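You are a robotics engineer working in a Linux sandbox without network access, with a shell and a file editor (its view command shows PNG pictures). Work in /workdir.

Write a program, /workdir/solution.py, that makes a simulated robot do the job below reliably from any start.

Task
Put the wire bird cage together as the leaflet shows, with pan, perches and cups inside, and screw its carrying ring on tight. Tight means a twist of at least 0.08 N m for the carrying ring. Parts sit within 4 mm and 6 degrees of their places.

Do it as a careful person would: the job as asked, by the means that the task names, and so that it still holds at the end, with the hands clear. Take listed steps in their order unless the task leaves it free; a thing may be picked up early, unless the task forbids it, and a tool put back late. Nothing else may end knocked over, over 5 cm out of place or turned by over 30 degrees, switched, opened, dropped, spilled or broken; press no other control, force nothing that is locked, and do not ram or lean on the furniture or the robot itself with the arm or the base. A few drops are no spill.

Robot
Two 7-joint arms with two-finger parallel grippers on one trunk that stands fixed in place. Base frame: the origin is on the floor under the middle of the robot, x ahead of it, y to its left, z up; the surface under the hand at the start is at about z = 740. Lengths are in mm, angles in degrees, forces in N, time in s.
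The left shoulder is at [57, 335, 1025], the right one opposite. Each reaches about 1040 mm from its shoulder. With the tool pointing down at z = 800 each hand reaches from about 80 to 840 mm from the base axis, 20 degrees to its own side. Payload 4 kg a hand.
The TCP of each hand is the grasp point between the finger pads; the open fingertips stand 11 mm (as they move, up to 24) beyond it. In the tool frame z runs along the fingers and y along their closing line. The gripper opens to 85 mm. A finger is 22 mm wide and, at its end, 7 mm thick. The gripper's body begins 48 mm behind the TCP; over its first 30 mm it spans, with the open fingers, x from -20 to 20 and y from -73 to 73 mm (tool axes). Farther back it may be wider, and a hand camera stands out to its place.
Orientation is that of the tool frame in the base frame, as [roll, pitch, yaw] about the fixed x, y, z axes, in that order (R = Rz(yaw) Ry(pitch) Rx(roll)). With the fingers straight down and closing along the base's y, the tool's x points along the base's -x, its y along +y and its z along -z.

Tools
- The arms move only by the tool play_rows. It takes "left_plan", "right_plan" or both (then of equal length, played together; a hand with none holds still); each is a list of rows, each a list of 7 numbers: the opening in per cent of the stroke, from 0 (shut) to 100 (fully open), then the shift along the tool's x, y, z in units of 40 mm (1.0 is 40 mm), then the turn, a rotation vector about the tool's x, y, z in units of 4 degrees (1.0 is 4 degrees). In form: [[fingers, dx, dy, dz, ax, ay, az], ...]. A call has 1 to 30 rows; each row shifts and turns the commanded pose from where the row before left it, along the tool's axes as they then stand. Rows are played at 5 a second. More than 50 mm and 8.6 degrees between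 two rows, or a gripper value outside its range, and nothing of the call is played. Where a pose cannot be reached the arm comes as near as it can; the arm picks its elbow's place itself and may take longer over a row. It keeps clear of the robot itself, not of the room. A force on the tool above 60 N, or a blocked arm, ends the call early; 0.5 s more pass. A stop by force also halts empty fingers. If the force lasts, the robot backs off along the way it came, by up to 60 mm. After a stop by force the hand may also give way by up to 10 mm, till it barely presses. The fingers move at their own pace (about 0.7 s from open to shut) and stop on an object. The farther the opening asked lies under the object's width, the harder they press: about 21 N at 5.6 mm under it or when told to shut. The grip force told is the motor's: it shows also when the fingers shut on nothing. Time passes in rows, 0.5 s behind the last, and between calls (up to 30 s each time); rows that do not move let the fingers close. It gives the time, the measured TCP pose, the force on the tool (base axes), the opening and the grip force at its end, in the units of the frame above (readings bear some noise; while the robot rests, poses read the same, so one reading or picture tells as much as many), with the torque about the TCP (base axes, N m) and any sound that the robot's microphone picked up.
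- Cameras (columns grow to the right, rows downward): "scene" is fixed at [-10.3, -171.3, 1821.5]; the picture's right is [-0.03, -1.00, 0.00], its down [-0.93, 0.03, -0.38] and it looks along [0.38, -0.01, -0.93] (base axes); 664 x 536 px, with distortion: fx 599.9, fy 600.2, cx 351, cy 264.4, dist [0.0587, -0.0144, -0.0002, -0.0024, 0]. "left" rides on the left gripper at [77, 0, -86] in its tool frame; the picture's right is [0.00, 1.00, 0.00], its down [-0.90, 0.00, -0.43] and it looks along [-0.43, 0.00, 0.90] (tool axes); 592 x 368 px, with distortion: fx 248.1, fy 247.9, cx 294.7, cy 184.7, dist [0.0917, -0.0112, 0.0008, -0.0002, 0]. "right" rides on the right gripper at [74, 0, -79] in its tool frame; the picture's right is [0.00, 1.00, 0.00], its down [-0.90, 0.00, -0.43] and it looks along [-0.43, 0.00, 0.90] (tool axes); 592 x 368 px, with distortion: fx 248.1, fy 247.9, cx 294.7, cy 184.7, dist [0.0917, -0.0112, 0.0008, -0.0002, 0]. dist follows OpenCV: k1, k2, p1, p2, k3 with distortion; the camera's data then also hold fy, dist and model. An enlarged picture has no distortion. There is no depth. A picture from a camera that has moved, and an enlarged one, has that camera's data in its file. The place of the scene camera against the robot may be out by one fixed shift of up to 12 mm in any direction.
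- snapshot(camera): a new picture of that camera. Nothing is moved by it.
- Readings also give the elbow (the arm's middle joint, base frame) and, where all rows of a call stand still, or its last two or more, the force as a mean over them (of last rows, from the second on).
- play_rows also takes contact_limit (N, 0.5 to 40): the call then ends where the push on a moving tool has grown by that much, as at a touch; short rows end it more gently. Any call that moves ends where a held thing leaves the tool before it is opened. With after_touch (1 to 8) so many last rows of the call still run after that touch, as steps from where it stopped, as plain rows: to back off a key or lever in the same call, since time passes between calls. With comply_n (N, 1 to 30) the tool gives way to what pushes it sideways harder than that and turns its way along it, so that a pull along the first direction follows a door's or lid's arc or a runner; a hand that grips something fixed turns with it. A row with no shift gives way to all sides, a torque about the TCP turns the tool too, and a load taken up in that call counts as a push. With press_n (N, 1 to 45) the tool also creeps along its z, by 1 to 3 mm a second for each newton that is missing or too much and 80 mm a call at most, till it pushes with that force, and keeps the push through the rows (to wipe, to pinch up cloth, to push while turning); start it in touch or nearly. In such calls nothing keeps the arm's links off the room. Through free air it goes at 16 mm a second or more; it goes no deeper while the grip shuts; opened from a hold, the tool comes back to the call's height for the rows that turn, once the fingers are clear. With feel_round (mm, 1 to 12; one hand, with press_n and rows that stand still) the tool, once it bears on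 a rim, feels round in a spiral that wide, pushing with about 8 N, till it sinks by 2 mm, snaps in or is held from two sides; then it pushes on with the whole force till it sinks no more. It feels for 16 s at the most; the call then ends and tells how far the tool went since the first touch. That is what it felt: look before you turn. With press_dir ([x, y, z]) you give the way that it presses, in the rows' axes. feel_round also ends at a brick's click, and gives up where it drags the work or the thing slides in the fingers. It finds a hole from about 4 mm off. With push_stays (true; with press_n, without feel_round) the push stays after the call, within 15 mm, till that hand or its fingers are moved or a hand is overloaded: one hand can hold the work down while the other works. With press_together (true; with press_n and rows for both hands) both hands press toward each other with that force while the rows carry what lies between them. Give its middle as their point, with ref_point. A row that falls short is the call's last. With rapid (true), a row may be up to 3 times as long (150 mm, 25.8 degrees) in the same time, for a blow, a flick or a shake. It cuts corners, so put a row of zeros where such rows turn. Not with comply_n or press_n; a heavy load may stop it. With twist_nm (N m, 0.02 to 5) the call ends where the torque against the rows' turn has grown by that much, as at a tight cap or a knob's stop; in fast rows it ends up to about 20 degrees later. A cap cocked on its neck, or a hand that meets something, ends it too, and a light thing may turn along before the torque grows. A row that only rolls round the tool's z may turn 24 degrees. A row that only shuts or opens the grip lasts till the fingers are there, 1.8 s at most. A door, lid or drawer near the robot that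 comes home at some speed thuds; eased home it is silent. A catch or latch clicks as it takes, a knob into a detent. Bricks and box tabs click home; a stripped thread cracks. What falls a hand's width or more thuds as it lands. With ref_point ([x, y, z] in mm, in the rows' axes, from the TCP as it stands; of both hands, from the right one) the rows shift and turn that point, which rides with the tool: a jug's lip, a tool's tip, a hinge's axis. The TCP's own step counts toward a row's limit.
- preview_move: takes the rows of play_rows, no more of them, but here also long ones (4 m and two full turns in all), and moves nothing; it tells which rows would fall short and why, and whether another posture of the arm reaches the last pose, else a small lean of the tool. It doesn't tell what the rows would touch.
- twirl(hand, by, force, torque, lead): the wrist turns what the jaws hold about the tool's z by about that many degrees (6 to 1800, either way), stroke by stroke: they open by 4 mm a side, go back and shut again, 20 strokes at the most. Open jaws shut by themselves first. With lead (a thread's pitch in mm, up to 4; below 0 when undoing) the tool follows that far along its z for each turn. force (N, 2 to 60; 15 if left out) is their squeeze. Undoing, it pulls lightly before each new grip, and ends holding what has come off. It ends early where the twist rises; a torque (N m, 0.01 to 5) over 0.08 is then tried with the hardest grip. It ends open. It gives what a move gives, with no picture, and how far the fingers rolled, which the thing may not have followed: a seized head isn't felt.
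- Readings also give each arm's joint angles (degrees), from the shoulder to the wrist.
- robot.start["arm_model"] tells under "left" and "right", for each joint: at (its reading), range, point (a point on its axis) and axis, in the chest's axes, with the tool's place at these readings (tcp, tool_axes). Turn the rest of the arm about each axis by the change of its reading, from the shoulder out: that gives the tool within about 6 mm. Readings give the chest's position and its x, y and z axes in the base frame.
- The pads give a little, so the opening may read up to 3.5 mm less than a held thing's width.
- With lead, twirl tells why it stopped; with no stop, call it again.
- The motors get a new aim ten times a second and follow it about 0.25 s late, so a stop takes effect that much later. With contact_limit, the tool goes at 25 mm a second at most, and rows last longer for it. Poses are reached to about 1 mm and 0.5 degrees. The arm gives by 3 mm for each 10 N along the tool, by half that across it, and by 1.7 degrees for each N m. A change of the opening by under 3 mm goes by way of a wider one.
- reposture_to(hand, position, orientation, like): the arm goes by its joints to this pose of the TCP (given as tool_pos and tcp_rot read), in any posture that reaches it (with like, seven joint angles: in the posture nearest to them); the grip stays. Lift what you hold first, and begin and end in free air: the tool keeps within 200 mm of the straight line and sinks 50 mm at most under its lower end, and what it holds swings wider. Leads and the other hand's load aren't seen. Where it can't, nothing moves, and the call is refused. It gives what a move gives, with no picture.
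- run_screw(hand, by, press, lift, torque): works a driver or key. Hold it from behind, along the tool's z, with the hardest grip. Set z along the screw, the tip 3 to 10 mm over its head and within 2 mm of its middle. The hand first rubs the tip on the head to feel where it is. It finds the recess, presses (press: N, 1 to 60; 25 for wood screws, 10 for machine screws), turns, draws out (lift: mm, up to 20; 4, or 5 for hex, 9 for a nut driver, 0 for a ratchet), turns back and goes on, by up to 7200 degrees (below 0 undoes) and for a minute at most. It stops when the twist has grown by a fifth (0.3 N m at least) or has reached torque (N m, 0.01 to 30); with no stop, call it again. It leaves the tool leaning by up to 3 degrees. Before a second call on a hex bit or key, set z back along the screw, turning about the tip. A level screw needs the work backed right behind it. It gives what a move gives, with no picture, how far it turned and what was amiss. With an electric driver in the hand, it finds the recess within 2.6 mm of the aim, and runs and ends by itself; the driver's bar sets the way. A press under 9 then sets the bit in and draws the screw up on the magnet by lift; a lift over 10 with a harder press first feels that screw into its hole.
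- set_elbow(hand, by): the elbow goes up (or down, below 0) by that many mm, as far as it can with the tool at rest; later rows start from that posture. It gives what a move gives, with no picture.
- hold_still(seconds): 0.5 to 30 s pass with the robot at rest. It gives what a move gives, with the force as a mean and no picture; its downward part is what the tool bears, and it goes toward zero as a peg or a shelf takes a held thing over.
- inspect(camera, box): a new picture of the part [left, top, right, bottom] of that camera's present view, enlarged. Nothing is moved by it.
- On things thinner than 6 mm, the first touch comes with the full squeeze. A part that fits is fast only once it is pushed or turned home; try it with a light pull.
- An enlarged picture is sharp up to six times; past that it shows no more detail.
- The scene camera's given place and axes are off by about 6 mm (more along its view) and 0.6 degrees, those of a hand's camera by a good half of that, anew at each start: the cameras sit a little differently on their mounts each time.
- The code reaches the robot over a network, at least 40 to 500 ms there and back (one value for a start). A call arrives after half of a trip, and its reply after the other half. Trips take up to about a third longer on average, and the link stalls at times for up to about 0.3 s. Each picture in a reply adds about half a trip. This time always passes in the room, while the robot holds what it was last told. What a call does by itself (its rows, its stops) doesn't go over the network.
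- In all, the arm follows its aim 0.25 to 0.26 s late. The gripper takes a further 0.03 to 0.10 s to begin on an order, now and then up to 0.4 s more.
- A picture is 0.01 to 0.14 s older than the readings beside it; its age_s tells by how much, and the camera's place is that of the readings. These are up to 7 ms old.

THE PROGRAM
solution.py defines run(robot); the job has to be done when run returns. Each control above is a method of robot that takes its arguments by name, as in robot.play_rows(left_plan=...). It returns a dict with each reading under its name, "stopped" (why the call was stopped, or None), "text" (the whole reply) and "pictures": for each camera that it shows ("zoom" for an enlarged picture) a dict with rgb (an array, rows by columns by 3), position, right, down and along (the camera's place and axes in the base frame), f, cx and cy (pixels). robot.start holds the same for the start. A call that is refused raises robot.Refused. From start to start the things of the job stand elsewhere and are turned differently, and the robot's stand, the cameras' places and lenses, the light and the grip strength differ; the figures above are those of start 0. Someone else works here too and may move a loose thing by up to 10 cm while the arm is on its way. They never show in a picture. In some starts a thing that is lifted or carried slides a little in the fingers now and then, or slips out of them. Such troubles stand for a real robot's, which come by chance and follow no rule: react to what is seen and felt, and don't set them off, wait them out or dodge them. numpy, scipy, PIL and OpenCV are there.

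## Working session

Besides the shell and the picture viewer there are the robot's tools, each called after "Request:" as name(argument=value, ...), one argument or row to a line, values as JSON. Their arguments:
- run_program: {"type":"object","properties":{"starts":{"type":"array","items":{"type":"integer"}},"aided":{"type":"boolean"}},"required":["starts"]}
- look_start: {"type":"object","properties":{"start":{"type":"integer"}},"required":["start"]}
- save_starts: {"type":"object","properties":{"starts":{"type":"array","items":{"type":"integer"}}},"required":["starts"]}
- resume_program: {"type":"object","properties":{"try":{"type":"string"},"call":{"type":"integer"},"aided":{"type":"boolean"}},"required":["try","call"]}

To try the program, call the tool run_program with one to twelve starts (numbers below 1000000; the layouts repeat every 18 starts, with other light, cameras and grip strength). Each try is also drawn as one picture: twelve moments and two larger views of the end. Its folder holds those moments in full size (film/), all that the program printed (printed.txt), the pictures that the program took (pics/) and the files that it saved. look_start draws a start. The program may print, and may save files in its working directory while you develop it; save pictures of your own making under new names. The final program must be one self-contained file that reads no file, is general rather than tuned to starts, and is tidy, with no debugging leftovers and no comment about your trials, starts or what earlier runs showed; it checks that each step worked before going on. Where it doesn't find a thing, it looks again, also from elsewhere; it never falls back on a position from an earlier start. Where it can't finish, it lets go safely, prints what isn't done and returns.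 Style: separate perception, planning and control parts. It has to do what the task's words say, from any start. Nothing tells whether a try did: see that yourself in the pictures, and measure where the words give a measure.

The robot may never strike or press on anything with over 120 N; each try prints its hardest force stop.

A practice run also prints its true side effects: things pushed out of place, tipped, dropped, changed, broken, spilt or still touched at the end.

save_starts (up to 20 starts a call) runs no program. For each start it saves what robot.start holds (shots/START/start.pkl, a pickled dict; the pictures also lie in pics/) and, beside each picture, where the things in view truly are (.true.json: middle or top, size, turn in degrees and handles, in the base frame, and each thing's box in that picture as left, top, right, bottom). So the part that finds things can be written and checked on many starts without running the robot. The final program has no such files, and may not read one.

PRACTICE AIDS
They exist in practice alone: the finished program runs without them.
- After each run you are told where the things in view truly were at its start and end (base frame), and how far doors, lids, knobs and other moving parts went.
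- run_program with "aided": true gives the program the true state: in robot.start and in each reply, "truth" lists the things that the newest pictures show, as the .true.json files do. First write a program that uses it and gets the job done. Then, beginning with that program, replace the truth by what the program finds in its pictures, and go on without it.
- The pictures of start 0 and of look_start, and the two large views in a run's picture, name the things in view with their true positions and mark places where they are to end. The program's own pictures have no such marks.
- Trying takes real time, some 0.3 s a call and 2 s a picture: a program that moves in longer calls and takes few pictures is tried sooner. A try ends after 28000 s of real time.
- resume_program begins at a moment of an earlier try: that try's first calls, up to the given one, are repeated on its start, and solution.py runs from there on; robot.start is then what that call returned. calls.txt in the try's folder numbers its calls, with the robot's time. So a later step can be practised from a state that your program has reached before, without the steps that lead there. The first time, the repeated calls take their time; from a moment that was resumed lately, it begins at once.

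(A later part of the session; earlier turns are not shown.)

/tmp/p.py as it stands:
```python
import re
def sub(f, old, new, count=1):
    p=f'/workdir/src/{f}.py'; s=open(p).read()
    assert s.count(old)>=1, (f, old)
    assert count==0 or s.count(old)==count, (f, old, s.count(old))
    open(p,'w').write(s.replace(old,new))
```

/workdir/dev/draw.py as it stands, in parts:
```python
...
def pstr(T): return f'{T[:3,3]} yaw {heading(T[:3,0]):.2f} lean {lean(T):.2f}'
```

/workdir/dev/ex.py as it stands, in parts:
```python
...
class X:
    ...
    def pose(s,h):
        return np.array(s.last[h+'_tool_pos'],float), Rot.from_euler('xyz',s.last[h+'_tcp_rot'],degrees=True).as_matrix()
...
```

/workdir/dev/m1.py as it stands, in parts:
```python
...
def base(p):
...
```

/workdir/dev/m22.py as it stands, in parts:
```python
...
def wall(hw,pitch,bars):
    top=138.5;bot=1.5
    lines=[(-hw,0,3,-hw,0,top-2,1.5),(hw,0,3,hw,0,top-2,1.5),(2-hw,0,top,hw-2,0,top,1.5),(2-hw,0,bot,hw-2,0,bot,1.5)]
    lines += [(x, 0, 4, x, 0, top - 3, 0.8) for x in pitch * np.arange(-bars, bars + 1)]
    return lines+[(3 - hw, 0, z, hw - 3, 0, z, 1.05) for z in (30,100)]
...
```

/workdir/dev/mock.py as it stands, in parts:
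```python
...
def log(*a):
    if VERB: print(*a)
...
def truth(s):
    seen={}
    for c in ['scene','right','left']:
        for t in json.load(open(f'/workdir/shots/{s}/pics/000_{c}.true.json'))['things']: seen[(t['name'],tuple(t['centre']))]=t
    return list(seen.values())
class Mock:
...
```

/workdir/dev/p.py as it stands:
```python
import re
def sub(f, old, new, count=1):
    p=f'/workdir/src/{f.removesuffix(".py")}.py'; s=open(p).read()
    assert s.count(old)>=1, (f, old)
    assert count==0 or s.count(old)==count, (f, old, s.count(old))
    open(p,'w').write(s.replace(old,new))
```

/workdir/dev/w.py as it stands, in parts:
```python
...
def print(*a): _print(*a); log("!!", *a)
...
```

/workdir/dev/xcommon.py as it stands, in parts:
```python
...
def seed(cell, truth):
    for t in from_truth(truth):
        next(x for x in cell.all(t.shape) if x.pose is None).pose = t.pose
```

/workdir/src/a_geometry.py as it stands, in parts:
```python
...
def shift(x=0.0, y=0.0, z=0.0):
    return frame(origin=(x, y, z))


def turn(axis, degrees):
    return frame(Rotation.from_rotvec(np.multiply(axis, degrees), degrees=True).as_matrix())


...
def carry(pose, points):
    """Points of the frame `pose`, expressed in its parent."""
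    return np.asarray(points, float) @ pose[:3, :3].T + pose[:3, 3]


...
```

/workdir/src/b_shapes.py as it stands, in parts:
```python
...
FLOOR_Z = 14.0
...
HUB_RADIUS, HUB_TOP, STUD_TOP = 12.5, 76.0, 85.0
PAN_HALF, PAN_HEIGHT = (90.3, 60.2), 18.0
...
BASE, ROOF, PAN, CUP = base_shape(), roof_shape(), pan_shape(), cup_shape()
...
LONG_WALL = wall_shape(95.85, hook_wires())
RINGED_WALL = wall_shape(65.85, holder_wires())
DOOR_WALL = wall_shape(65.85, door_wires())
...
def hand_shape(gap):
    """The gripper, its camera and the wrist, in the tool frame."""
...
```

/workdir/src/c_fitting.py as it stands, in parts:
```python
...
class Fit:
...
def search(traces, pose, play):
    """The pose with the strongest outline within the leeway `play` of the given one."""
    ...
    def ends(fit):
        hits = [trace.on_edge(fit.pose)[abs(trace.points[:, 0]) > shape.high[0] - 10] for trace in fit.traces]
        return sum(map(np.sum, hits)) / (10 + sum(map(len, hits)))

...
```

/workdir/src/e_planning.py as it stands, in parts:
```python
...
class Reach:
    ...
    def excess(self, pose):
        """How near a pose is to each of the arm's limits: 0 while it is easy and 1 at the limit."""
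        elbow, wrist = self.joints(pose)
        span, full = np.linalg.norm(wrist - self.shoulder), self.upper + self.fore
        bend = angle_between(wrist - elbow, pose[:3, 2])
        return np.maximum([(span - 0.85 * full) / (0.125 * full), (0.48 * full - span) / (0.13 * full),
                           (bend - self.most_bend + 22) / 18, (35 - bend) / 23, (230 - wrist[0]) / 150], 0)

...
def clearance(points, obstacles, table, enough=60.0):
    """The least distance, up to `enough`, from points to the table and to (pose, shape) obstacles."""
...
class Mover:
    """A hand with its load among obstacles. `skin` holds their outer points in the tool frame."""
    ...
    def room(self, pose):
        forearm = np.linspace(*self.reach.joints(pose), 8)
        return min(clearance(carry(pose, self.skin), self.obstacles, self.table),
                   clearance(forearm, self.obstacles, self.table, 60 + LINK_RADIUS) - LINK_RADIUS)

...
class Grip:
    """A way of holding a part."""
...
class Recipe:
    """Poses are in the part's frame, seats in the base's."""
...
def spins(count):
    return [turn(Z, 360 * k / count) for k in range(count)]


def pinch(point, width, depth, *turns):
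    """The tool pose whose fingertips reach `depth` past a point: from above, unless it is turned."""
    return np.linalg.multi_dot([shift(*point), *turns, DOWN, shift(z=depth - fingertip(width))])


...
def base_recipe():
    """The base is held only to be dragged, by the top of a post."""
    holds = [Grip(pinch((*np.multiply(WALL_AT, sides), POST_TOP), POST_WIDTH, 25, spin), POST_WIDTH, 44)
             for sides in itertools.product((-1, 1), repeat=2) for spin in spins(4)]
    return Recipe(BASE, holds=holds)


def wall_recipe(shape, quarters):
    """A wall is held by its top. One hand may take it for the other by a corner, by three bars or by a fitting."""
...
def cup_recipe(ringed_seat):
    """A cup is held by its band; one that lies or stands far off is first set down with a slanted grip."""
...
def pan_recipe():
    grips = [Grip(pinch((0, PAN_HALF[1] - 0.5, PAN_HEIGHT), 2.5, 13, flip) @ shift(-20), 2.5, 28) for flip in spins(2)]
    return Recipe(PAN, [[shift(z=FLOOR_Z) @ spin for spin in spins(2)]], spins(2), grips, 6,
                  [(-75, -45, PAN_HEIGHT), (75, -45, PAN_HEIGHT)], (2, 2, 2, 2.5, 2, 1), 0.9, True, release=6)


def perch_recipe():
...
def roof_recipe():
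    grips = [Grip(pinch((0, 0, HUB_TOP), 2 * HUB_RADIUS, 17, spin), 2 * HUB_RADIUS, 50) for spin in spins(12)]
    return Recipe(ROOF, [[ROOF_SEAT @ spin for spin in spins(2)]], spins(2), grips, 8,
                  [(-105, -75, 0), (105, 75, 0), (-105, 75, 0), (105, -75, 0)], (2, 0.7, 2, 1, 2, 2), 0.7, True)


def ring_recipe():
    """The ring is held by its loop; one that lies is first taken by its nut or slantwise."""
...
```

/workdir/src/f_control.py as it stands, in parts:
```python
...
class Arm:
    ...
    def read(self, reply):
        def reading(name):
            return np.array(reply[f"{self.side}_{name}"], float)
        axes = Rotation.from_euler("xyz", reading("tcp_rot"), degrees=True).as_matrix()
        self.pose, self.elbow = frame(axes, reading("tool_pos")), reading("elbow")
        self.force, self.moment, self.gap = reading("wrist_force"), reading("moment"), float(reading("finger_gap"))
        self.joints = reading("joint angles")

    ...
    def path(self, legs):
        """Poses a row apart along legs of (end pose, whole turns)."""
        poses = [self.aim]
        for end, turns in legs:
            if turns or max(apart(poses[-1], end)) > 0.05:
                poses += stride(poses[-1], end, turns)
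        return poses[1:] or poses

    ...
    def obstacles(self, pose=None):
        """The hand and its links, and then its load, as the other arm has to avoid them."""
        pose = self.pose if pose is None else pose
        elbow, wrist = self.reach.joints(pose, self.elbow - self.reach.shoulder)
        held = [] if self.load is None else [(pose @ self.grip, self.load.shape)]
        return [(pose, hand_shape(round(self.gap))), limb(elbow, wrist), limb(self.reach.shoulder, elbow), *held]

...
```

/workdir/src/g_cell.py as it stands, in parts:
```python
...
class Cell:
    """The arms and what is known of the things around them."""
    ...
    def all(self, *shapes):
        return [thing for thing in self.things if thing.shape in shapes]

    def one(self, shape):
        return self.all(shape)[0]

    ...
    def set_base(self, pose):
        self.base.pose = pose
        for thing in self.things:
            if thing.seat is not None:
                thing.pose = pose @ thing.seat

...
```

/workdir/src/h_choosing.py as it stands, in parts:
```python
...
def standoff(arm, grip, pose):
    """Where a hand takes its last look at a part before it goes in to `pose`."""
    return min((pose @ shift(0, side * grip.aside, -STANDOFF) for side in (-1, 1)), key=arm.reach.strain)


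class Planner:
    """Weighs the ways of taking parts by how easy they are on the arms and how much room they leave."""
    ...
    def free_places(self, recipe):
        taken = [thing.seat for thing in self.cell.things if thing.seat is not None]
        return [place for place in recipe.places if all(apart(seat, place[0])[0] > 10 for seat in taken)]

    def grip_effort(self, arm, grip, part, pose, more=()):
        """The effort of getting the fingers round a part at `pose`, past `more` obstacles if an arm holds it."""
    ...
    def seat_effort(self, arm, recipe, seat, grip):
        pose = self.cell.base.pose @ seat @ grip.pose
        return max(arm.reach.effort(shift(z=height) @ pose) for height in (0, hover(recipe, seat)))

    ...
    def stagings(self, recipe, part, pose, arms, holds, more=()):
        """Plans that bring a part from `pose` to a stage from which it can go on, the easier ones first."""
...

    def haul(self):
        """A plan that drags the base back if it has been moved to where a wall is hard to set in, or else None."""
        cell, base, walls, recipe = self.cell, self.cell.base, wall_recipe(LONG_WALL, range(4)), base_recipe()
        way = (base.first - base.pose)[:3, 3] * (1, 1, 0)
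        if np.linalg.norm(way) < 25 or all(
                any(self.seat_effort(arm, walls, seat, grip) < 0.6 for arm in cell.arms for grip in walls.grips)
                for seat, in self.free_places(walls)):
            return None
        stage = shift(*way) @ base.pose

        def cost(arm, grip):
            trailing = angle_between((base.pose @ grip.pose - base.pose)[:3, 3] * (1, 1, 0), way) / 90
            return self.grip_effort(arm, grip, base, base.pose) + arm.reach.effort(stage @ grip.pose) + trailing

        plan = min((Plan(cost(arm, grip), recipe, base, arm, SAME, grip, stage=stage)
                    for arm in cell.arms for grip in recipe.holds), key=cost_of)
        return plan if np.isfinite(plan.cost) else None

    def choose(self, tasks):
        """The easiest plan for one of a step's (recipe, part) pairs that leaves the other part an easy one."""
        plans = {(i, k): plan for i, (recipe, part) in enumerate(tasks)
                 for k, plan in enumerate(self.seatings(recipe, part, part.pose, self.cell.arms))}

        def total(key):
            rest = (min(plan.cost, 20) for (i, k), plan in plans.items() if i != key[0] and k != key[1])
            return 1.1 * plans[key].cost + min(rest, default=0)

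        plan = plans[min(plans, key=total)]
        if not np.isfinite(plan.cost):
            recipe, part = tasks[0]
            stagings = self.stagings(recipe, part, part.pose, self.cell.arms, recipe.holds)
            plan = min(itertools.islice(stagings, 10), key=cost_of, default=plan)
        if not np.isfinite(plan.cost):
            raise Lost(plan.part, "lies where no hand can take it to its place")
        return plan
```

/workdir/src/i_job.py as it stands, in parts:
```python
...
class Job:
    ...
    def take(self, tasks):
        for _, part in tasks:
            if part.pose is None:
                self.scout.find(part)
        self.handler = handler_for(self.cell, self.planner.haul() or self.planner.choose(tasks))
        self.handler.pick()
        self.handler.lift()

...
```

View /workdir/runs/043_start179/film.png

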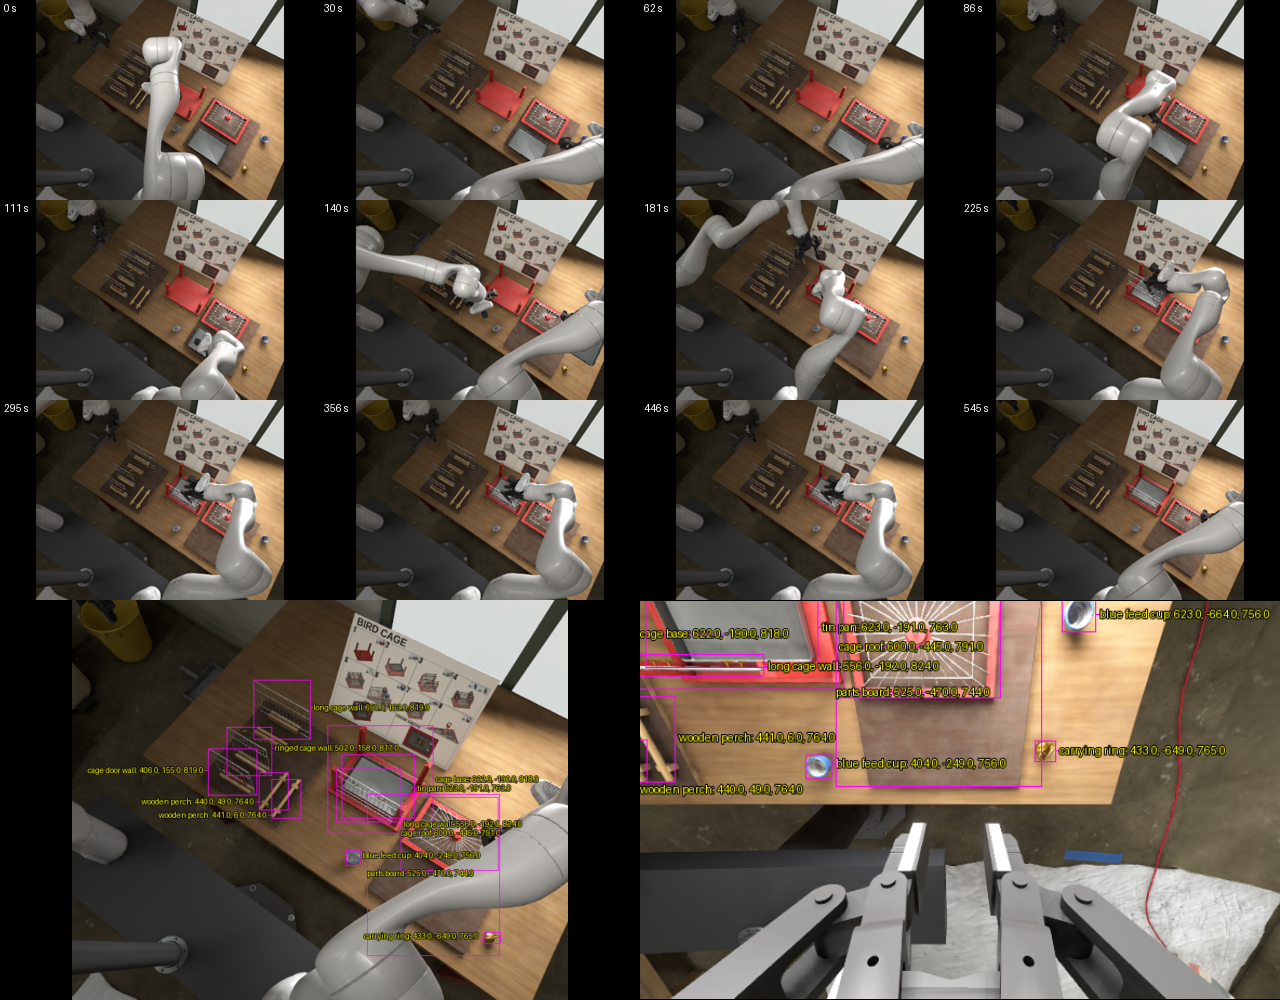

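```bash
cd /workdir; cat dev/xcommon.py dev/mock.py; ls shots | head -30 | tr '\n' ' '; echo; python3 - <<'PYEOF'
import glob,re
# all observed base displacements
import numpy as np
for f in sorted(glob.glob('/workdir/runs/0[2-4]*/log.txt')):
    s=open(f).read()
    if 'the base is not where it was' in s or 'drawn back' in s:
        first=re.search(r'## thing base \[(.*?)\] yaw (\S+)',s)
        fits=re.findall(r'fit \d+ BASE q=(\S+) n=\d+ \[(.*?)\] yaw (\S+)',s)
        if not first: continue
        p0=np.array(first[1].split(),float)
        d=[(np.array(p.split(),float)-p0,float(y)-float(first[2])) for q,p,y in fits if float(q)>0.75]
        m=max(d,key=lambda v:np.linalg.norm(v[0]))
        print(f.split('/')[3], p0.round(), m[0].round(), round((m[1]+90)%180-90), 'haul' if 'drawn back' in s else '', 'GIVEUP' if 'Giving up' in s else '')
PYEOF
```

```text
SHAPES = {"cage base": BASE, "tin pan": PAN, "cage roof": ROOF, "long cage wall": LONG_WALL, "ringed cage wall": RINGED_WALL,
          "cage door wall": DOOR_WALL, "wooden perch": PERCH, "blue feed cup": CUP, "carrying ring": RING}
def from_truth(truth):
    out = []
    for t in truth:
        n = t["name"]; c = t["centre"]
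        if n == "parts board":
            if t["size"][2] > 20: out.append(Thing("rack", RACK, level(c[0], c[1], 740, t["yaw"])))
            continue
        if n == "leaflet": out.append(Thing(n, LEAFLET, level(c[0], c[1], 740, t["yaw"]))); continue
        sh = SHAPES[n]; R = level(*c, t["yaw"])
        if "wall" in n: R = R @ turn(X, -t["tilt"] if t["tilt"] < 45 else 90)
        if n == "wooden perch": R = R @ turn(X, 90)
        if sh is CUP and t["tilt"] > 20: R = R @ turn(X, t["tilt"])
        if sh is RING and t["tilt"] > 20: R = R @ (turn(X, t["tilt"]) if t["tilt"] > 95 else turn(Y, t["tilt"]))
        pose = R @ shift(*-sh.middle)
        if t["tilt"] > 20 and sh in (CUP, RING): pose = shift(z=740 - lowest(sh, pose)) @ pose
        out.append(Thing(n, sh, pose))
    return out
def seed(cell, truth):
    for t in from_truth(truth):
        next(x for x in cell.all(t.shape) if x.pose is None).pose = t.pose
# ideal robot for testing the planning alone
from lib import *
import copy
SHAPE_NAMES={}; _count={'call':0}
VERB=False
def log(*a):
    if VERB: print(*a)
say=log
class Spy: pass
exec(open('/workdir/dev/xcommon.py').read())
def truth(s):
    seen={}
    for c in ['scene','right','left']:
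        for t in json.load(open(f'/workdir/shots/{s}/pics/000_{c}.true.json'))['things']: seen[(t['name'],tuple(t['centre']))]=t
    return list(seen.values())
class Mock:
    class Refused(Exception): pass
    def __init__(s,n):
        s.start=pickle.load(open(f'/workdir/shots/{n}/start.pkl','rb')); s.d={k:v for k,v in s.start.items() if k.startswith(('left','right'))}
        s.T={h:frame(Rotation.from_euler('xyz',s.d[h+'_tcp_rot'],degrees=True).as_matrix(),s.d[h+'_tool_pos']) for h in('left','right')}
        ch=frame(np.array(s.start['chest axes']).T,s.start['chest position']); s.R={h:Reach(s.start['arm_model'][h],ch) for h in s.T}
        s.width=0; s.t=0; s.calls=0; s.worst=0
    def play_rows(s,left_plan=None,right_plan=None,**k):
        h='left' if left_plan else 'right'; rows=left_plan or right_plan; s.calls+=1
        for r in rows:
            s.T[h]=s.T[h]@from_twist(np.array(r[1:])*[40,40,40,4,4,4]); s.t+=.2
            assert np.linalg.norm(r[1:4])*40<=50 and np.linalg.norm(r[4:])*4<=(8.6 if abs(r[4])+abs(r[5])>1e-6 else 24),r
        s.t+=.6
        if 'press_n' in k: s.T[h]=shift(z=-1)@s.T[h]
        s.d[h+'_tool_pos']=s.T[h][:3,3]; s.d[h+'_tcp_rot']=Rotation.from_matrix(s.T[h][:3,:3]).as_euler('xyz',degrees=True)
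        s.d[h+'_elbow']=s.R[h].joints(s.T[h])[0];  s.d[h+"_joint angles"]=[0]*6+[s.R[h].roll(s.T[h])]; s.d[h+'_finger_gap']=rows[-1][0]*.85 if rows[-1][0]>0 else s.width
        return dict(s.d,stopped=None,text='')
    def inspect(s,camera,box):
        s.t+=.3; s.calls+=1
        return dict(pictures={'zoom':dict(rgb=np.zeros((368,592,3),np.uint8),f=248,cx=296,cy=184)})
def locate(views,shape,guess,play,others=()): return Fit(guess,1.0)
def _prev(s,left_plan=None,right_plan=None):
    rows=left_plan or right_plan; assert 1<=len(rows)<=30; s.calls+=1; s.t+=.3
    return dict(text='every row is in reach',stopped=None)
Mock.preview_move=_prev
Mock.set_elbow=lambda s,hand,by: dict(s.d,stopped=None,text='')
def _rep(s,hand,position,orientation,like):
    s.T[hand]=frame(Rotation.from_euler('xyz',orientation,degrees=True).as_matrix(),position)
    return s.play_rows(**{hand+'_plan':[[s.d[hand+'_finger_gap']/.85,0,0,0,0,0,0]]})
Mock.reposture_to=_rep
def _still(s,seconds):
    s.nw=getattr(s,'nw',0)+1; s.t+=seconds
    return dict(s.d,stopped=None,text='',left_wrist_force=[0,0,-1.3*(s.nw%2==0)],right_wrist_force=[0,0,-1.3*(s.nw%2==0)])
Mock.hold_still=_still
0 1 10 11 12 13 14 15 16 17 2 3 4 5 56 6 7 74 8 9 
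026_start56 [449. -84. 742.] [ 1.  1. -0.] 0  GIVEUP
026_start61 [ 380. -168.  741.] [-18. -67.   1.] -17  GIVEUP
028_start79 [ 380. -170.  741.] [-30. -59.   1.] -11  
033_start89 [ 569. -165.  742.] [78.  7. -0.] 0  GIVEUP
034_start101 [ 481. -166.  742.] [ 1.  2. -1.] 0  GIVEUP
034_start105 [444. -69. 740.] [-17. -35.   0.] 13  GIVEUP
034_start107 [ 568. -165.  741.] [-1.  1. -1.] 0  GIVEUP
035_start107 [ 568. -165.  741.] [ 35. -11.   1.] 20  GIVEUP
035_start89 [ 569. -165.  742.] [ -37. -148.   -1.] 11  GIVEUP
036_start125 [ 568. -165.  741.] [ 93. -30.   1.] 0  GIVEUP
037_start143 [ 569. -165.  742.] [-55.  11.   0.] 1 haul 
037_start145 [ 531. -154.  741.] [-58.   9.  -0.] 0 haul 
037_start148 [ 542. -195.  741.] [-58.   9.  -0.] 0 haul 
037_start149 [579. -26. 742.] [-56.   8.  -1.] 0 haul 
037_start153 [ 540. -185.  742.] [-58.  12.  -0.] 1 haul 
043_start173 [ 481. -166.  743.] [ 92. -18.  -1.] 1  
043_start179 [ 568. -166.  741.] [ 55. -25.   1.] -1  GIVEUP
```

```bash
cd /workdir; cat > dev/mc_plan.py <<'PYEOF'
# planning alone, with the base displaced
from mock import *
def world(n):
    cell=Cell(Mock(n)); seed(cell,truth(n))
    for t in cell.things: t.first=t.pose
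    return cell
def go(cell):
    pl=Planner(cell); out=[]
    def step(*recipes):
        while True:
            tasks=[(r,p) for r in recipes for p in cell.all(r.shape) if p.seat is None and p.pose is not None]
            if not tasks: return
            plan=pl.next_plan(tasks) if hasattr(pl,'next_plan') else (pl.haul() or pl.choose(tasks))
            if plan.part is cell.base:
                cell.set_base(plan.stage); out.append(f'HAUL{plan.cost:.1f}'); continue
            seat=plan.seat if plan.seat is not None else pl.free_places(plan.recipe)[0][0]
            out.append(f"{plan.part.name[:3]}{plan.arm.side[0].upper()}{'*' if plan.seat is None else ''}{plan.cost:.1f}")
            plan.part.seat=seat; plan.part.pose=cell.base.pose@seat
    try:
        step(pan_recipe()); step(wall_recipe(LONG_WALL,(0,2))); step(*map(wall_recipe,(DOOR_WALL,RINGED_WALL),pl.ends()))
        step(perch_recipe())
        if cell.one(RINGED_WALL).seat is not None: step(cup_recipe(cell.one(RINGED_WALL).seat))
        step(roof_recipe()); step(ring_recipe())
    except Trouble as t: out.append('FAIL '+str(t))
    return out
if __name__=='__main__':
  for n in map(int,sys.argv[1:]):
    print(n,'missing',[t.name for t in world(n).things if t.pose is None])
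    for d in [(0,0)]+[(r*np.cos(a),r*np.sin(a)) for r in (50,100) for a in np.radians(np.arange(0,360,45))]:
        cell=world(n); p=shift(*d)@cell.base.pose
        if clearance(carry(p,BASE.skin),cell.obstacles(cell.base),-np.inf)<3: continue
        cell.set_base(p); print(n,np.round(d).astype(int),np.round(p[:2,3]).astype(int),' '.join(go(cell)),flush=True)
PYEOF
cd dev; export OMP_NUM_THREADS=1 OPENBLAS_NUM_THREADS=1; (timeout 550 python3 mc_plan.py 17 5 9 4 1 11 0 2 3 > /tmp/mc1.txt 2>&1 &) ; timeout 550 python3 mc_plan.py 6 7 8 10 12 13 14 15 16 > /tmp/mc2.txt 2>&1; sleep 20; cat /tmp/mc1.txt /tmp/mc2.txt | wc -l;  cat /tmp/mc1.txt /tmp/mc2.txt | grep -E "FAIL|HAUL|missing|\[0 0\]" | cut -c1-190
```

```text
154
17 missing []
17 [0 0] [ 568 -165] panR0.9 lonL0.8 lonL3.3 dooR0.8 rinL0.8 perR1.4 perR1.6 cupR0.2 cupR0.4 rooR0.1 carR0.1
17 [50  0] [ 618 -165] panR1.2 lonL1.0 FAIL the long wall lies where no hand can take it to its place
17 [100   0] [ 668 -165] HAUL0.6 panR0.9 lonL0.8 lonL3.3 dooR0.8 rinL0.8 perR1.4 perR1.6 cupR0.2 cupR0.4 rooR0.1 carR0.1
5 missing []
5 [0 0] [579 -27] panR1.1 lonL0.6 lonL1.0 rinL0.6 dooL2.0 perR1.6 perR2.5 cupR0.1 cupR0.7 rooR0.3 carR0.5
9 missing ['leaflet']
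9 [0 0] [ 540 -184] panR1.0 lonL0.8 lonR2.1 rinR0.8 dooR1.0 perR1.4 perR1.4 cupR0.0 cupR*3.8 rooR0.1 carR0.0
9 [100   0] [ 640 -184] panR1.2 lonR0.8 FAIL the long wall lies where no hand can take it to its place
4 missing []
4 [0 0] [ 543 -194] panR1.4 lonL0.9 lonR3.8 rinR0.7 dooR1.2 perR1.5 perR1.5 cupR0.2 cupR*1.6 rooR0.1 carR0.1
4 [-35 -35] [ 508 -229] FAIL the pan lies where no hand can take it to its place
4 [ 35 -35] [ 578 -229] HAUL0.2 panR1.4 lonL0.9 lonR3.8 rinR0.7 dooR1.2 perR1.5 perR1.5 cupR0.2 cupR*1.6 rooR0.1 carR0.1
1 missing []
1 [0 0] [ 532 -153] panR1.1 lonL0.8 lonL2.0 dooR0.6 rinL1.6 perR1.5 perR1.5 cupR0.1 cupR0.2 rooR0.1 carR0.2
11 missing ['leaflet']
11 [0 0] [ 481 -165] panR1.0 lonL0.7 lonL*1.2 dooR0.8 rinL0.9 perR1.5 perR1.5 cupR0.0 cupR0.4 rooR0.2 carR*3.3
0 missing ['carrying ring']
0 [0 0] [ 468 -182] panR1.2 lonL0.6 lonR0.9 dooR0.4 rinR1.2 perR1.5 perR1.5 cupR1.5 cupR*2.7 rooR0.1
2 missing []
3 missing []
3 [0 0] [ 395 -168] panR1.2 lonL0.4 lonR2.7 dooR0.6 rinL0.7 perR1.5 perR1.5 cupR0.2 cupR0.2 rooR0.2 carR*1.2
3 [-71 -71] [ 324 -239] HAUL0.1 panR1.2 lonL0.4 lonR2.7 dooR0.6 rinL0.7 perR1.5 perR1.5 cupR0.2 cupR0.2 rooR0.2 carR*1.2
6 missing []
6 [0 0] [ 349 -173] panR1.4 lonL0.4 lonL1.1 dooL0.5 rinR1.3 perR1.4 perL2.7 cupR0.2 cupR0.5 rooR0.3 carR0.2
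6 [-50   0] [ 299 -173] HAUL0.5 panR1.4 lonL0.4 lonL1.1 dooL0.5 rinR1.3 perR1.4 perL2.7 cupR0.2 cupR0.5 rooR0.3 carR0.2
6 [-100    0] [ 249 -173] HAUL0.5 panR1.4 lonL0.4 lonL1.1 dooL0.5 rinR1.3 perR1.4 perL2.7 cupR0.2 cupR0.5 rooR0.3 carR0.2
7 missing []
7 [0 0] [ 380 -169] panR1.4 lonL0.4 lonR2.6 dooR0.6 rinL0.8 perR1.5 perL1.5 cupR0.3 cupR0.3 rooR0.2 carR*2.1
7 [-71 -71] [ 309 -240] HAUL0.1 panR1.4 lonL0.4 lonR2.6 dooR0.6 rinL0.8 perR1.5 perL1.5 cupR0.3 cupR0.3 rooR0.2 carR*2.1
8 missing []
8 [0 0] [ 463 -165] panR1.2 lonL0.7 lonL1.4 dooR0.6 rinL0.6 perR1.5 perR2.7 cupR*1.9 cupR*2.1 rooR0.1 carR0.1
10 missing []
10 [0 0] [ 383 -172] panR1.2 lonL0.6 lonL0.9 rinL0.5 dooR1.0 perR1.5 perL1.6 cupR0.0 cupR0.2 rooR0.1 carR0.1
12 missing []
12 [0 0] [ 404 -102] panR1.1 lonL0.4 lonL1.1 rinL0.6 dooR0.8 perR1.5 perR1.6 cupR0.1 cupR0.2 rooR0.1 carR0.1
13 missing []
13 [0 0] [ 376 -190] panR1.9 lonL0.5 lonR2.2 dooR0.6 rinL0.7 perR1.5 perL1.5 cupR0.9 cupR*2.2 rooR0.2 carR0.9
14 missing []
14 [0 0] [ 369 -164] panR1.2 lonL0.6 lonR1.4 rinL0.5 dooR0.6 perR1.6 perL2.1 cupR0.1 cupR0.4 rooR0.1 carR0.2
14 [-100    0] [ 269 -164] HAUL0.1 panR1.2 lonL0.6 lonR1.4 rinL0.5 dooR0.6 perR1.6 perL2.1 cupR0.1 cupR0.4 rooR0.1 carR0.2
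15 missing []
15 [0 0] [443 -68] panR1.7 lonL0.4 lonL0.8 dooL0.6 rinL1.3 perR1.4 perR1.6 cupR0.1 cupL0.3 rooR0.2 carR0.1
16 missing []
16 [0 0] [ 461 -170] panR2.3 lonL0.6 lonR1.0 dooR0.4 rinR1.2 perR1.5 perR1.5 cupR0.1 cupR*4.3 rooR0.1 carR0.1
```

```bash
cd /workdir; cat dev/x_haul.py; cat > dev/q4.py <<'PYEOF'
from mc_plan import *
np.set_printoptions(precision=2,suppress=True,linewidth=200)
cell=world(17); cell.set_base(shift(54,-25)@cell.base.pose); pl=Planner(cell)
r=wall_recipe(LONG_WALL,(0,2))
a,b=sorted(cell.all(LONG_WALL),key=lambda t:t.pose[0,3])
near=min((p[0] for p in r.places),key=lambda s:(cell.base.pose@s)[0,3]); a.seat=near; a.pose=cell.base.pose@near
seat=pl.free_places(r)[0][0]
for arm in cell.arms:
    print(arm.side,'seat',np.array([pl.seat_effort(arm,r,seat,g) for g in r.grips]))
    print(arm.side,'grip',np.array([pl.grip_effort(arm,g,b,b.pose) for g in r.grips]))
    print(arm.side,'hold',np.array([pl.grip_effort(arm,g,b,b.pose) for g in r.holds]))
    for g in r.holds[:4]:
        tool=b.pose@g.pose; m=Mover(arm.reach,hand_shape(28).skin,cell.obstacles(b),740)
        print(tool[:3,2],arm.reach.excess(tool),arm.reach.excess(standoff(arm,g,tool)),arm.reach.excess(shift(z=85)@tool),m.room(tool),m.room(standoff(arm,g,tool)))
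print([ (p.arm.side,round(p.cost,1)) for p in itertools.islice(pl.stagings(r,b,b.pose,cell.arms,r.holds),5)])
PYEOF
cd dev; python3 q4.py; cat /tmp/mc1.txt /tmp/mc2.txt | grep -E "lon[LR]\*|(rin|doo|per|pan|roo)[LR]\*|[a-z][LR]([3-9]|[0-9][0-9])\." | cut -c1-150
```

```text
_check = Job.check
def _check_then_haul(self):
    pan = self.handler.part.shape is PAN
    _check(self)
    base = self.cell.base
    if pan and base.pose[0, 3] > 525 and apart(base.first, base.pose)[0] < 25:
        base.first = shift(-58, 8) @ base.pose
Job.check = _check_then_haul
left seat [inf inf inf inf inf inf inf inf]
left grip [0.79 1.58  inf  inf 0.79 0.64 0.64 0.74]
left hold [ inf  inf 0.31 0.3   inf  inf  inf  inf  inf  inf  inf  inf  inf  inf  inf  inf  inf  inf  inf  inf]
[-0.07  0.7  -0.71] [1.82 0.   1.64 0.   0.  ] [1.79 0.   1.95 0.   0.  ] [1.97 0.   1.89 0.   0.  ] 40.20596048415325 60.0
[-0.07  0.86 -0.5 ] [2.11 0.   1.88 0.   0.  ] [2.13 0.   2.19 0.   0.  ] [2.18 0.   2.08 0.   0.  ] 8.443698076452053 34.68256081130391
[-0.02 -0.71 -0.71] [0. 0. 0. 0. 0.] [0. 0. 0. 0. 0.] [0.13 0.   0.   0.   0.  ] 60.0 60.0
[-0.   -0.87 -0.5 ] [0. 0. 0. 0. 0.] [0. 0. 0. 0. 0.] [0.05 0.   0.   0.   0.  ] 60.0 60.0
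right seat [ inf  inf  inf  inf  inf  inf 0.84 0.57]
right grip [ inf  inf  inf 1.32  inf  inf  inf  inf]
right hold [0.5  0.88  inf  inf  inf  inf  inf  inf  inf  inf  inf  inf  inf  inf  inf  inf  inf  inf  inf  inf]
[-0.07  0.7  -0.71] [0.29 0.   0.   0.   0.  ] [0. 0. 0. 0. 0.] [0.46 0.   0.   0.   0.  ] 40.20596048415325 60.0
[-0.07  0.86 -0.5 ] [0.06 0.   0.   0.   0.  ] [0. 0. 0. 0. 0.] [0.15 0.   0.   0.   0.  ] 8.443698076452053 34.68256081130391
[-0.02 -0.71 -0.71] [4.22 0.   1.94 0.   0.  ] [5.01 0.   1.99 0.   0.  ] [4.33 0.   2.16 0.   0.  ] 60.0 60.0
[-0.   -0.87 -0.5 ] [4.59 0.   2.31 0.   0.  ] [5.42 0.   2.33 0.   0.  ] [4.64 0.   2.48 0.   0.  ] 60.0 60.0
[]
17 [0 0] [ 568 -165] panR0.9 lonL0.8 lonL3.3 dooR0.8 rinL0.8 perR1.4 perR1.6 cupR0.2 cupR0.4 rooR0.1 carR0.1
17 [-50   0] [ 518 -165] panR0.9 lonL0.8 lonL2.1 dooR0.8 rinL0.8 perR1.4 perR3.3 cupR0.2 cupL*1.9 rooR0.1 carR0.1
17 [-35 -35] [ 533 -200] panR0.9 lonL0.8 lonR2.1 dooR0.8 rinL0.8 perR1.4 perR1.5 cupR0.2 cupR3.2 rooR0.1 carR0.1
17 [ 35 -35] [ 603 -200] panR1.0 lonR1.0 lonL*2.1 dooR0.9 rinR1.0 perR1.4 perR1.4 cupR0.2 cupR0.4 rooR0.1 carR0.1
17 [100   0] [ 668 -165] HAUL0.6 panR0.9 lonL0.8 lonL3.3 dooR0.8 rinL0.8 perR1.4 perR1.6 cupR0.2 cupR0.4 rooR0.1 carR0.1
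9 [50  0] [ 590 -184] panR1.0 lonR0.8 lonL*1.9 rinR0.8 dooR1.0 perR1.4 perR1.4 cupR0.0 cupR*4.0 rooR0.1 carR0.1
4 [0 0] [ 543 -194] panR1.4 lonL0.9 lonR3.8 rinR0.7 dooR1.2 perR1.5 perR1.5 cupR0.2 cupR*1.6 rooR0.1 carR0.1
4 [  0 -50] [ 543 -244] panR1.5 lonR0.9 lonR3.8 rinR0.8 dooR1.0 perR1.5 perR1.5 cupR0.2 cupR*1.6 rooR0.0 carR0.1
4 [ 35 -35] [ 578 -229] HAUL0.2 panR1.4 lonL0.9 lonR3.8 rinR0.7 dooR1.2 perR1.5 perR1.5 cupR0.2 cupR*1.6 rooR0.1 carR0.1
4 [   0 -100] [ 543 -294] panR3.0 lonR0.8 lonR3.6 rinR0.8 dooR0.9 perR1.5 perR1.4 cupR0.2 cupR*1.6 rooR0.0 carR0.1
1 [-35 -35] [ 497 -188] panR1.2 lonL0.8 lonL3.4 rinL0.8 dooR1.0 perR1.5 perR1.5 cupR0.1 cupR0.2 rooR0.2 carR0.2
11 [0 0] [ 481 -165] panR1.0 lonL0.7 lonL*1.2 dooR0.8 rinL0.9 perR1.5 perR1.5 cupR0.0 cupR0.4 rooR0.2 carR*3.3
11 [50  0] [ 531 -165] panR1.0 lonL1.2 lonL*1.2 dooR0.6 rinL1.1 perR1.5 perR1.4 cupR0.0 cupR0.4 rooR0.2 carR*3.1
11 [-50   0] [ 431 -165] panR1.1 lonL0.5 lonL*0.9 dooR0.8 rinL0.8 perR1.5 perR2.3 cupR0.1 cupR0.4 rooR0.2 carR*3.1
11 [-35 -35] [ 446 -200] panR1.1 lonL0.8 lonL*1.2 dooR0.7 rinL1.0 perR1.5 perR1.5 cupR0.1 cupR0.5 rooR0.2 carR*3.2
11 [  0 -50] [ 481 -215] panR1.0 lonL1.5 lonL*1.2 dooR0.7 rinL1.1 perR1.4 perR1.4 cupR0.0 cupR0.4 rooR0.2 carR*3.2
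11 [ 35 -35] [ 516 -200] panR1.0 lonL1.6 lonL*1.2 dooR0.6 rinR1.1 perR1.4 perR1.4 cupR0.0 cupR0.4 rooR0.2 carR*3.2
11 [100   0] [ 581 -165] panR1.0 lonL1.9 lonL*1.3 dooR0.6 rinL1.4 perR1.4 perR1.4 cupR0.3 cupR0.6 rooR0.2 carR*3.1
11 [-100    0] [ 381 -165] panR1.3 lonL0.9 lonR3.3 dooL0.7 rinL0.8 perR1.5 perL4.0 cupR0.2 cupR0.6 rooR0.2 carR*2.7
11 [-71 -71] [ 410 -236] panR1.2 lonL1.4 lonR3.0 dooR0.7 rinR1.3 perR1.5 perR1.5 cupR0.2 cupR0.6 rooR0.2 carR*3.2
0 [-50   0] [ 418 -182] panR1.2 lonL0.6 lonR0.9 dooR0.4 rinR1.3 perR1.5 perR1.6 cupR3.3 cupR*2.7 rooR0.1
2 [50  0] [499 -84] panR1.2 lonL0.5 lonL1.1 dooL0.5 rinL*1.9 perR1.4 perR1.4 cupR0.0 cupL0.4 rooR0.1 carR0.4
2 [35 35] [484 -49] panR1.2 lonL0.4 lonL1.0 dooL0.4 rinL*2.0 perR1.4 perR1.6 cupR0.0 cupL0.1 rooR0.1 carR0.4
2 [  0 -50] [ 449 -134] panR1.2 lonL0.6 lonL1.0 dooL0.4 rinL*2.5 perR1.4 perR1.4 cupR0.0 cupL0.7 rooR0.1 carR0.4
2 [ 35 -35] [ 484 -119] panR1.2 lonL0.6 lonL1.1 dooL0.5 rinL*2.1 perR1.4 perR1.4 cupR0.0 cupL0.7 rooR0.1 carR0.4
2 [100   0] [549 -84] panR1.2 lonL0.6 lonL1.3 dooL0.6 rinL*1.9 perR1.4 perR1.4 cupR0.0 cupL1.0 rooR0.1 carR0.4
2 [71 71] [520 -13] panR1.2 lonL0.4 lonL1.0 dooL0.4 rinL*1.9 perR1.4 perR1.7 cupR0.0 cupL0.1 rooR0.1 carR0.5
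2 [ 71 -71] [ 520 -155] panR1.3 lonL0.7 lonL1.3 dooL0.6 rinL*1.8 perR1.4 perR1.5 cupR0.0 cupR1.1 rooR0.1 carR0.4
10 [35 35] [ 418 -137] panR1.2 lonL0.6 lonL0.9 rinL0.5 dooR0.9 perR1.5 perR3.4 cupR0.0 cupR0.2 rooR0.1 carR0.1
10 [-35  35] [ 348 -137] panR1.3 lonL0.5 lonL0.8 rinL0.5 dooR1.1 perR1.7 perR4.5 cupR0.0 cupR0.2 rooR0.2 carR0.2
13 [71 71] [ 447 -119] panR1.7 lonL0.5 lonL1.3 rinL0.5 dooR0.6 perR1.7 perR4.5 cupR0.7 cupR*2.2 rooR0.1 carR0.7
13 [-71  71] [ 305 -119] panR1.8 lonL0.4 lonL0.9 rinL0.6 dooR0.6 perL1.7 perR4.5 cupR0.9 cupR*2.1 rooR0.2 carR0.9
14 [50  0] [ 419 -164] panR1.2 lonL0.7 lonL1.1 rinL0.5 dooR0.6 perR1.6 perR4.2 cupR0.0 cupR0.3 rooR0.1 carR0.1
15 [-35  35] [408 -33] panR1.7 lonL0.4 lonL0.7 dooL0.6 rinL1.0 perR1.5 perR4.3 cupR0.1 cupL2.1 rooR0.2 carR0.1
15 [-35 -35] [ 408 -103] panR1.7 lonL0.4 lonL0.8 dooL0.6 rinL1.6 perR1.4 perR1.4 cupR0.1 cupL3.5 rooR0.2 carR0.1
```

```bash
cd /workdir; python3 - <<'PYEOF'
import sys; sys.path.insert(0,'/workdir/dev')
from p import sub
sub('h_choosing','''    def haul(self):
        """A plan that drags the base back if it has been moved to where a wall is hard to set in, or else None."""
        cell, base, walls, recipe = self.cell, self.cell.base, wall_recipe(LONG_WALL, range(4)), base_recipe()
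        way = (base.first - base.pose)[:3, 3] * (1, 1, 0)
        if np.linalg.norm(way) < 25 or all(
                any(self.seat_effort(arm, walls, seat, grip) < 0.6 for arm in cell.arms for grip in walls.grips)
                for seat, in self.free_places(walls)):
            return None
''','''    def walls_in_reach(self):
        """Whether each open side of the cage is easy to reach for a hand with a wall."""
        walls = wall_recipe(LONG_WALL, range(4))
        return all(any(self.seat_effort(arm, walls, seat, grip) < 0.6 for arm in self.cell.arms for grip in walls.grips)
                   for seat, in self.free_places(walls))

    def haul(self):
        """A plan that drags the base back to where it first stood, or None."""
        cell, base, recipe = self.cell, self.cell.base, base_recipe()
        way = (base.first - base.pose)[:3, 3] * (1, 1, 0)
        if np.linalg.norm(way) < 25 or not self.free_places(wall_recipe(LONG_WALL, range(4))):
            return None
''')
sub('h_choosing','''    def choose(self, tasks):
        """The easiest plan for one of a step's (recipe, part) pairs that leaves the other part an easy one."""
''','''    def choose(self, tasks):
        """The easiest plan for one of a step's (recipe, part) pairs that leaves the other part an easy one.

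        A base that has been moved to where the parts are hard to set in is dragged back first.
        """
''')
sub('h_choosing','''key=cost_of, default=plan)
        if not np.isfinite(plan.cost):
''','''key=cost_of, default=plan)
        if not (np.isfinite(plan.cost) and self.walls_in_reach()):
            plan = self.haul() or plan
        if not np.isfinite(plan.cost):
''')
sub('i_job','self.planner.haul() or self.planner.choose(tasks)','self.planner.choose(tasks)')
s=open('dev/mc_plan.py').read().replace("pl.next_plan(tasks) if hasattr(pl,'next_plan') else (pl.haul() or pl.choose(tasks))","pl.choose(tasks)"); open('dev/mc_plan.py','w').write(s)
PYEOF
python3 dev/lint.py
cat > dev/mc_plan2.py <<'PYEOF'
# planning alone, with one loose thing displaced at random
from mc_plan import *
rng=np.random.default_rng(int(sys.argv[1])); kinds=sys.argv[2].split(','); layouts=list(map(int,sys.argv[3].split(','))) if len(sys.argv)>3 else range(18)
while True:
    n=int(rng.choice(layouts)); cell=world(n); c=[t for t in cell.things if t.name.split()[-1] in kinds and t.pose is not None]
    t=c[rng.integers(len(c))]; a=rng.uniform(0,2*np.pi); d=rng.uniform(30,100)*np.array([np.cos(a),np.sin(a)]); yaw=rng.uniform(-20,20)*rng.integers(2)
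    p=shift(*d)@shift(*t.pose[:3,3])@turn(Z,yaw)@shift(*-t.pose[:3,3])@t.pose
    if min(clearance(carry(p,t.shape.skin),cell.obstacles(t),-np.inf), clearance(np.vstack([carry(q,s.skin) for q,s in cell.obstacles(t)]),[(p,t.shape)],-np.inf))<8 or p[0,3]<215 or p[1,3]<-780: continue
    t.pose=p
    print(n,t.name,np.round(d).astype(int),round(yaw),np.round(p[:2,3]).astype(int),' '.join(go(cell)),flush=True)
PYEOF
cd dev; export OMP_NUM_THREADS=1 OPENBLAS_NUM_THREADS=1; (timeout 500 python3 mc_plan2.py 1 base 17,5,9,4,1,11,17,9,4,6,7,13,8 > /tmp/mc1.txt 2>&1 &) ; timeout 500 python3 mc_plan2.py 2 cup,ring,pan,roof > /tmp/mc2.txt 2>&1; sleep 2; wc -l /tmp/mc1.txt /tmp/mc2.txt;  cat /tmp/mc1.txt /tmp/mc2.txt | grep -E "FAIL|Error| [a-z]{3}[LR][0-9.]+ HAUL" | cut -c1-220; grep -c HAUL /tmp/mc1.txt
```

```text
2309 lines; 0 long; 0 triple blanks
  152 /tmp/mc1.txt
  192 /tmp/mc2.txt
  344 total
17 base [ 73 -18] -9 [ 641 -183] panR1.2 lonR1.0 HAUL0.7 lonL*1.7 dooR0.8 rinL0.9 perR1.4 perR1.5 cupR0.2 cupR0.6 rooR0.1 carR0.1
17 base [63 -1] -8 [ 631 -166] panR1.2 lonR1.0 HAUL0.6 lonL*1.7 dooR0.8 rinL0.9 perR1.4 perR1.5 cupR0.2 cupR0.6 rooR0.1 carR0.1
17 base [60  3] -9 [ 628 -162] panR1.1 lonR1.0 HAUL0.6 lonL*1.7 dooR0.8 rinL0.9 perR1.4 perR1.5 cupR0.2 cupR0.6 rooR0.1 carR0.1
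17 base [45  0] 0 [ 613 -165] panR1.2 lonL1.0 HAUL0.7 lonL3.3 dooR0.8 rinL0.8 perR1.4 perR1.6 cupR0.2 cupR0.4 rooR0.1 carR0.1
17 base [ 58 -12] 0 [ 626 -177] panR1.2 lonR1.0 HAUL0.5 lonL*1.8 dooR0.8 rinL0.8 perR1.4 perR1.6 cupR0.2 cupR0.4 rooR0.1 carR0.1
7 pan [20 38] 0 [ 371 -391] FAIL the pan lies where no hand can take it to its place
4 pan [12 61] 0 [ 342 -310] FAIL the pan lies where no hand can take it to its place
4 roof [ 91 -38] 20 [ 723 -541] panR1.4 lonL0.9 lonR3.8 rinR0.7 dooR1.2 perR1.5 perR1.5 cupR0.2 cupR*1.6 FAIL the roof lies where no hand can take it to its place
17
```

```bash
cd /workdir; python3 - <<'PYEOF'
import sys; sys.path.insert(0,'/workdir/dev')
from p import sub
sub('e_planning','''def pan_recipe():
    grips = [Grip(pinch((0, PAN_HALF[1] - 0.5, PAN_HEIGHT), 2.5, 13, flip) @ shift(-20), 2.5, 28) for flip in spins(2)]
    return Recipe(PAN, [[shift(z=FLOOR_Z) @ spin for spin in spins(2)]], spins(2), grips, 6,
                  [(-75, -45, PAN_HEIGHT), (75, -45, PAN_HEIGHT)], (2, 2, 2, 2.5, 2, 1), 0.9, True, release=6)
''','''def pan_recipe():
    """The pan is held by a long side; where neither can be got at, it is first moved by a short one."""
    grips = [Grip(pinch((0, PAN_HALF[1] - 0.5, PAN_HEIGHT), 2.5, 13, flip) @ shift(-20), 2.5, 28) for flip in spins(2)]
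    holds = [Grip(pinch((PAN_HALF[0] - 0.5, 0, PAN_HEIGHT), 2.5, 13, turn(Z, yaw)), 2.5, 28) for yaw in (-90, 90)]
    return Recipe(PAN, [[shift(z=FLOOR_Z) @ spin for spin in spins(2)]], spins(2), grips, 6,
                  [(-75, -45, PAN_HEIGHT), (75, -45, PAN_HEIGHT)], (2, 2, 2, 2.5, 2, 1), 0.9, True, holds, release=6)
''')
sub('e_planning','''def roof_recipe():
    grips = [Grip(pinch((0, 0, HUB_TOP), 2 * HUB_RADIUS, 17, spin), 2 * HUB_RADIUS, 50) for spin in spins(12)]
''','''def roof_recipe():
    """The roof is held by its hub, slantwise if it lies far off."""
    grips = [Grip(pinch((0, 0, HUB_TOP - 8), 2 * HUB_RADIUS, depth, spin, turn(Y, tilt)), 2 * HUB_RADIUS, 50, tilt / 10)
             for depth, tilt in ((9, 0), (5, 25)) for spin in spins(12)]
''')
PYEOF
python3 dev/lint.py
cat > dev/q5.py <<'PYEOF'
from mc_plan import *
for n,name,d,yaw in ((7,'pan',(20,38),0),(4,'pan',(12,61),0),(4,'roof',(91,-38),20),(4,'roof',(0,0),0)):
    cell=world(n); t=[t for t in cell.things if t.name==name][0]
    t.pose=shift(*d)@shift(*t.pose[:3,3])@turn(Z,yaw)@shift(*-t.pose[:3,3])@t.pose
    if name=='pan':
        t0=time.time()
        try:
            p=Planner(cell).choose([(pan_recipe(),t)]); print(pstr(t.pose),pstr(p.stage),time.time()-t0)
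        except Trouble as e: print(e); continue
    t0=time.time(); print(n,name,' '.join(go(cell)),time.time()-t0)
PYEOF
cd dev; python3 q5.py
```

```text
2313 lines; 0 long; 0 triple blanks
[ 371. -391.  749.] yaw -90.00 lean 0.00 [ 351. -429.  749.] yaw -60.00 lean 0.00 0.8014366626739502
7 pan panR*3.6 lonL0.4 lonR2.6 dooR0.6 rinL0.8 perR1.5 perL1.5 cupR0.3 cupR0.3 rooR0.2 carR*2.1 3.37463641166687
[ 342. -310.  749.] yaw 91.00 lean 0.00 [ 329.13 -321.01  749.  ] yaw 90.00 lean 0.00 0.798048734664917
4 pan panL*3.4 lonL0.9 lonR3.8 rinR0.7 dooR1.2 perR1.5 perR1.5 cupR0.2 cupR*1.6 rooR0.1 carR0.1 3.757714033126831
4 roof panR1.4 lonL0.9 lonR3.8 rinR0.7 dooR1.2 perR1.5 perR1.5 cupR0.2 cupR*1.6 rooR2.6 carR0.1 3.0070412158966064
4 roof panR1.4 lonL0.9 lonR3.8 rinR0.7 dooR1.2 perR1.5 perR1.5 cupR0.2 cupR*1.6 rooR0.1 carR0.1 2.8756768703460693
```

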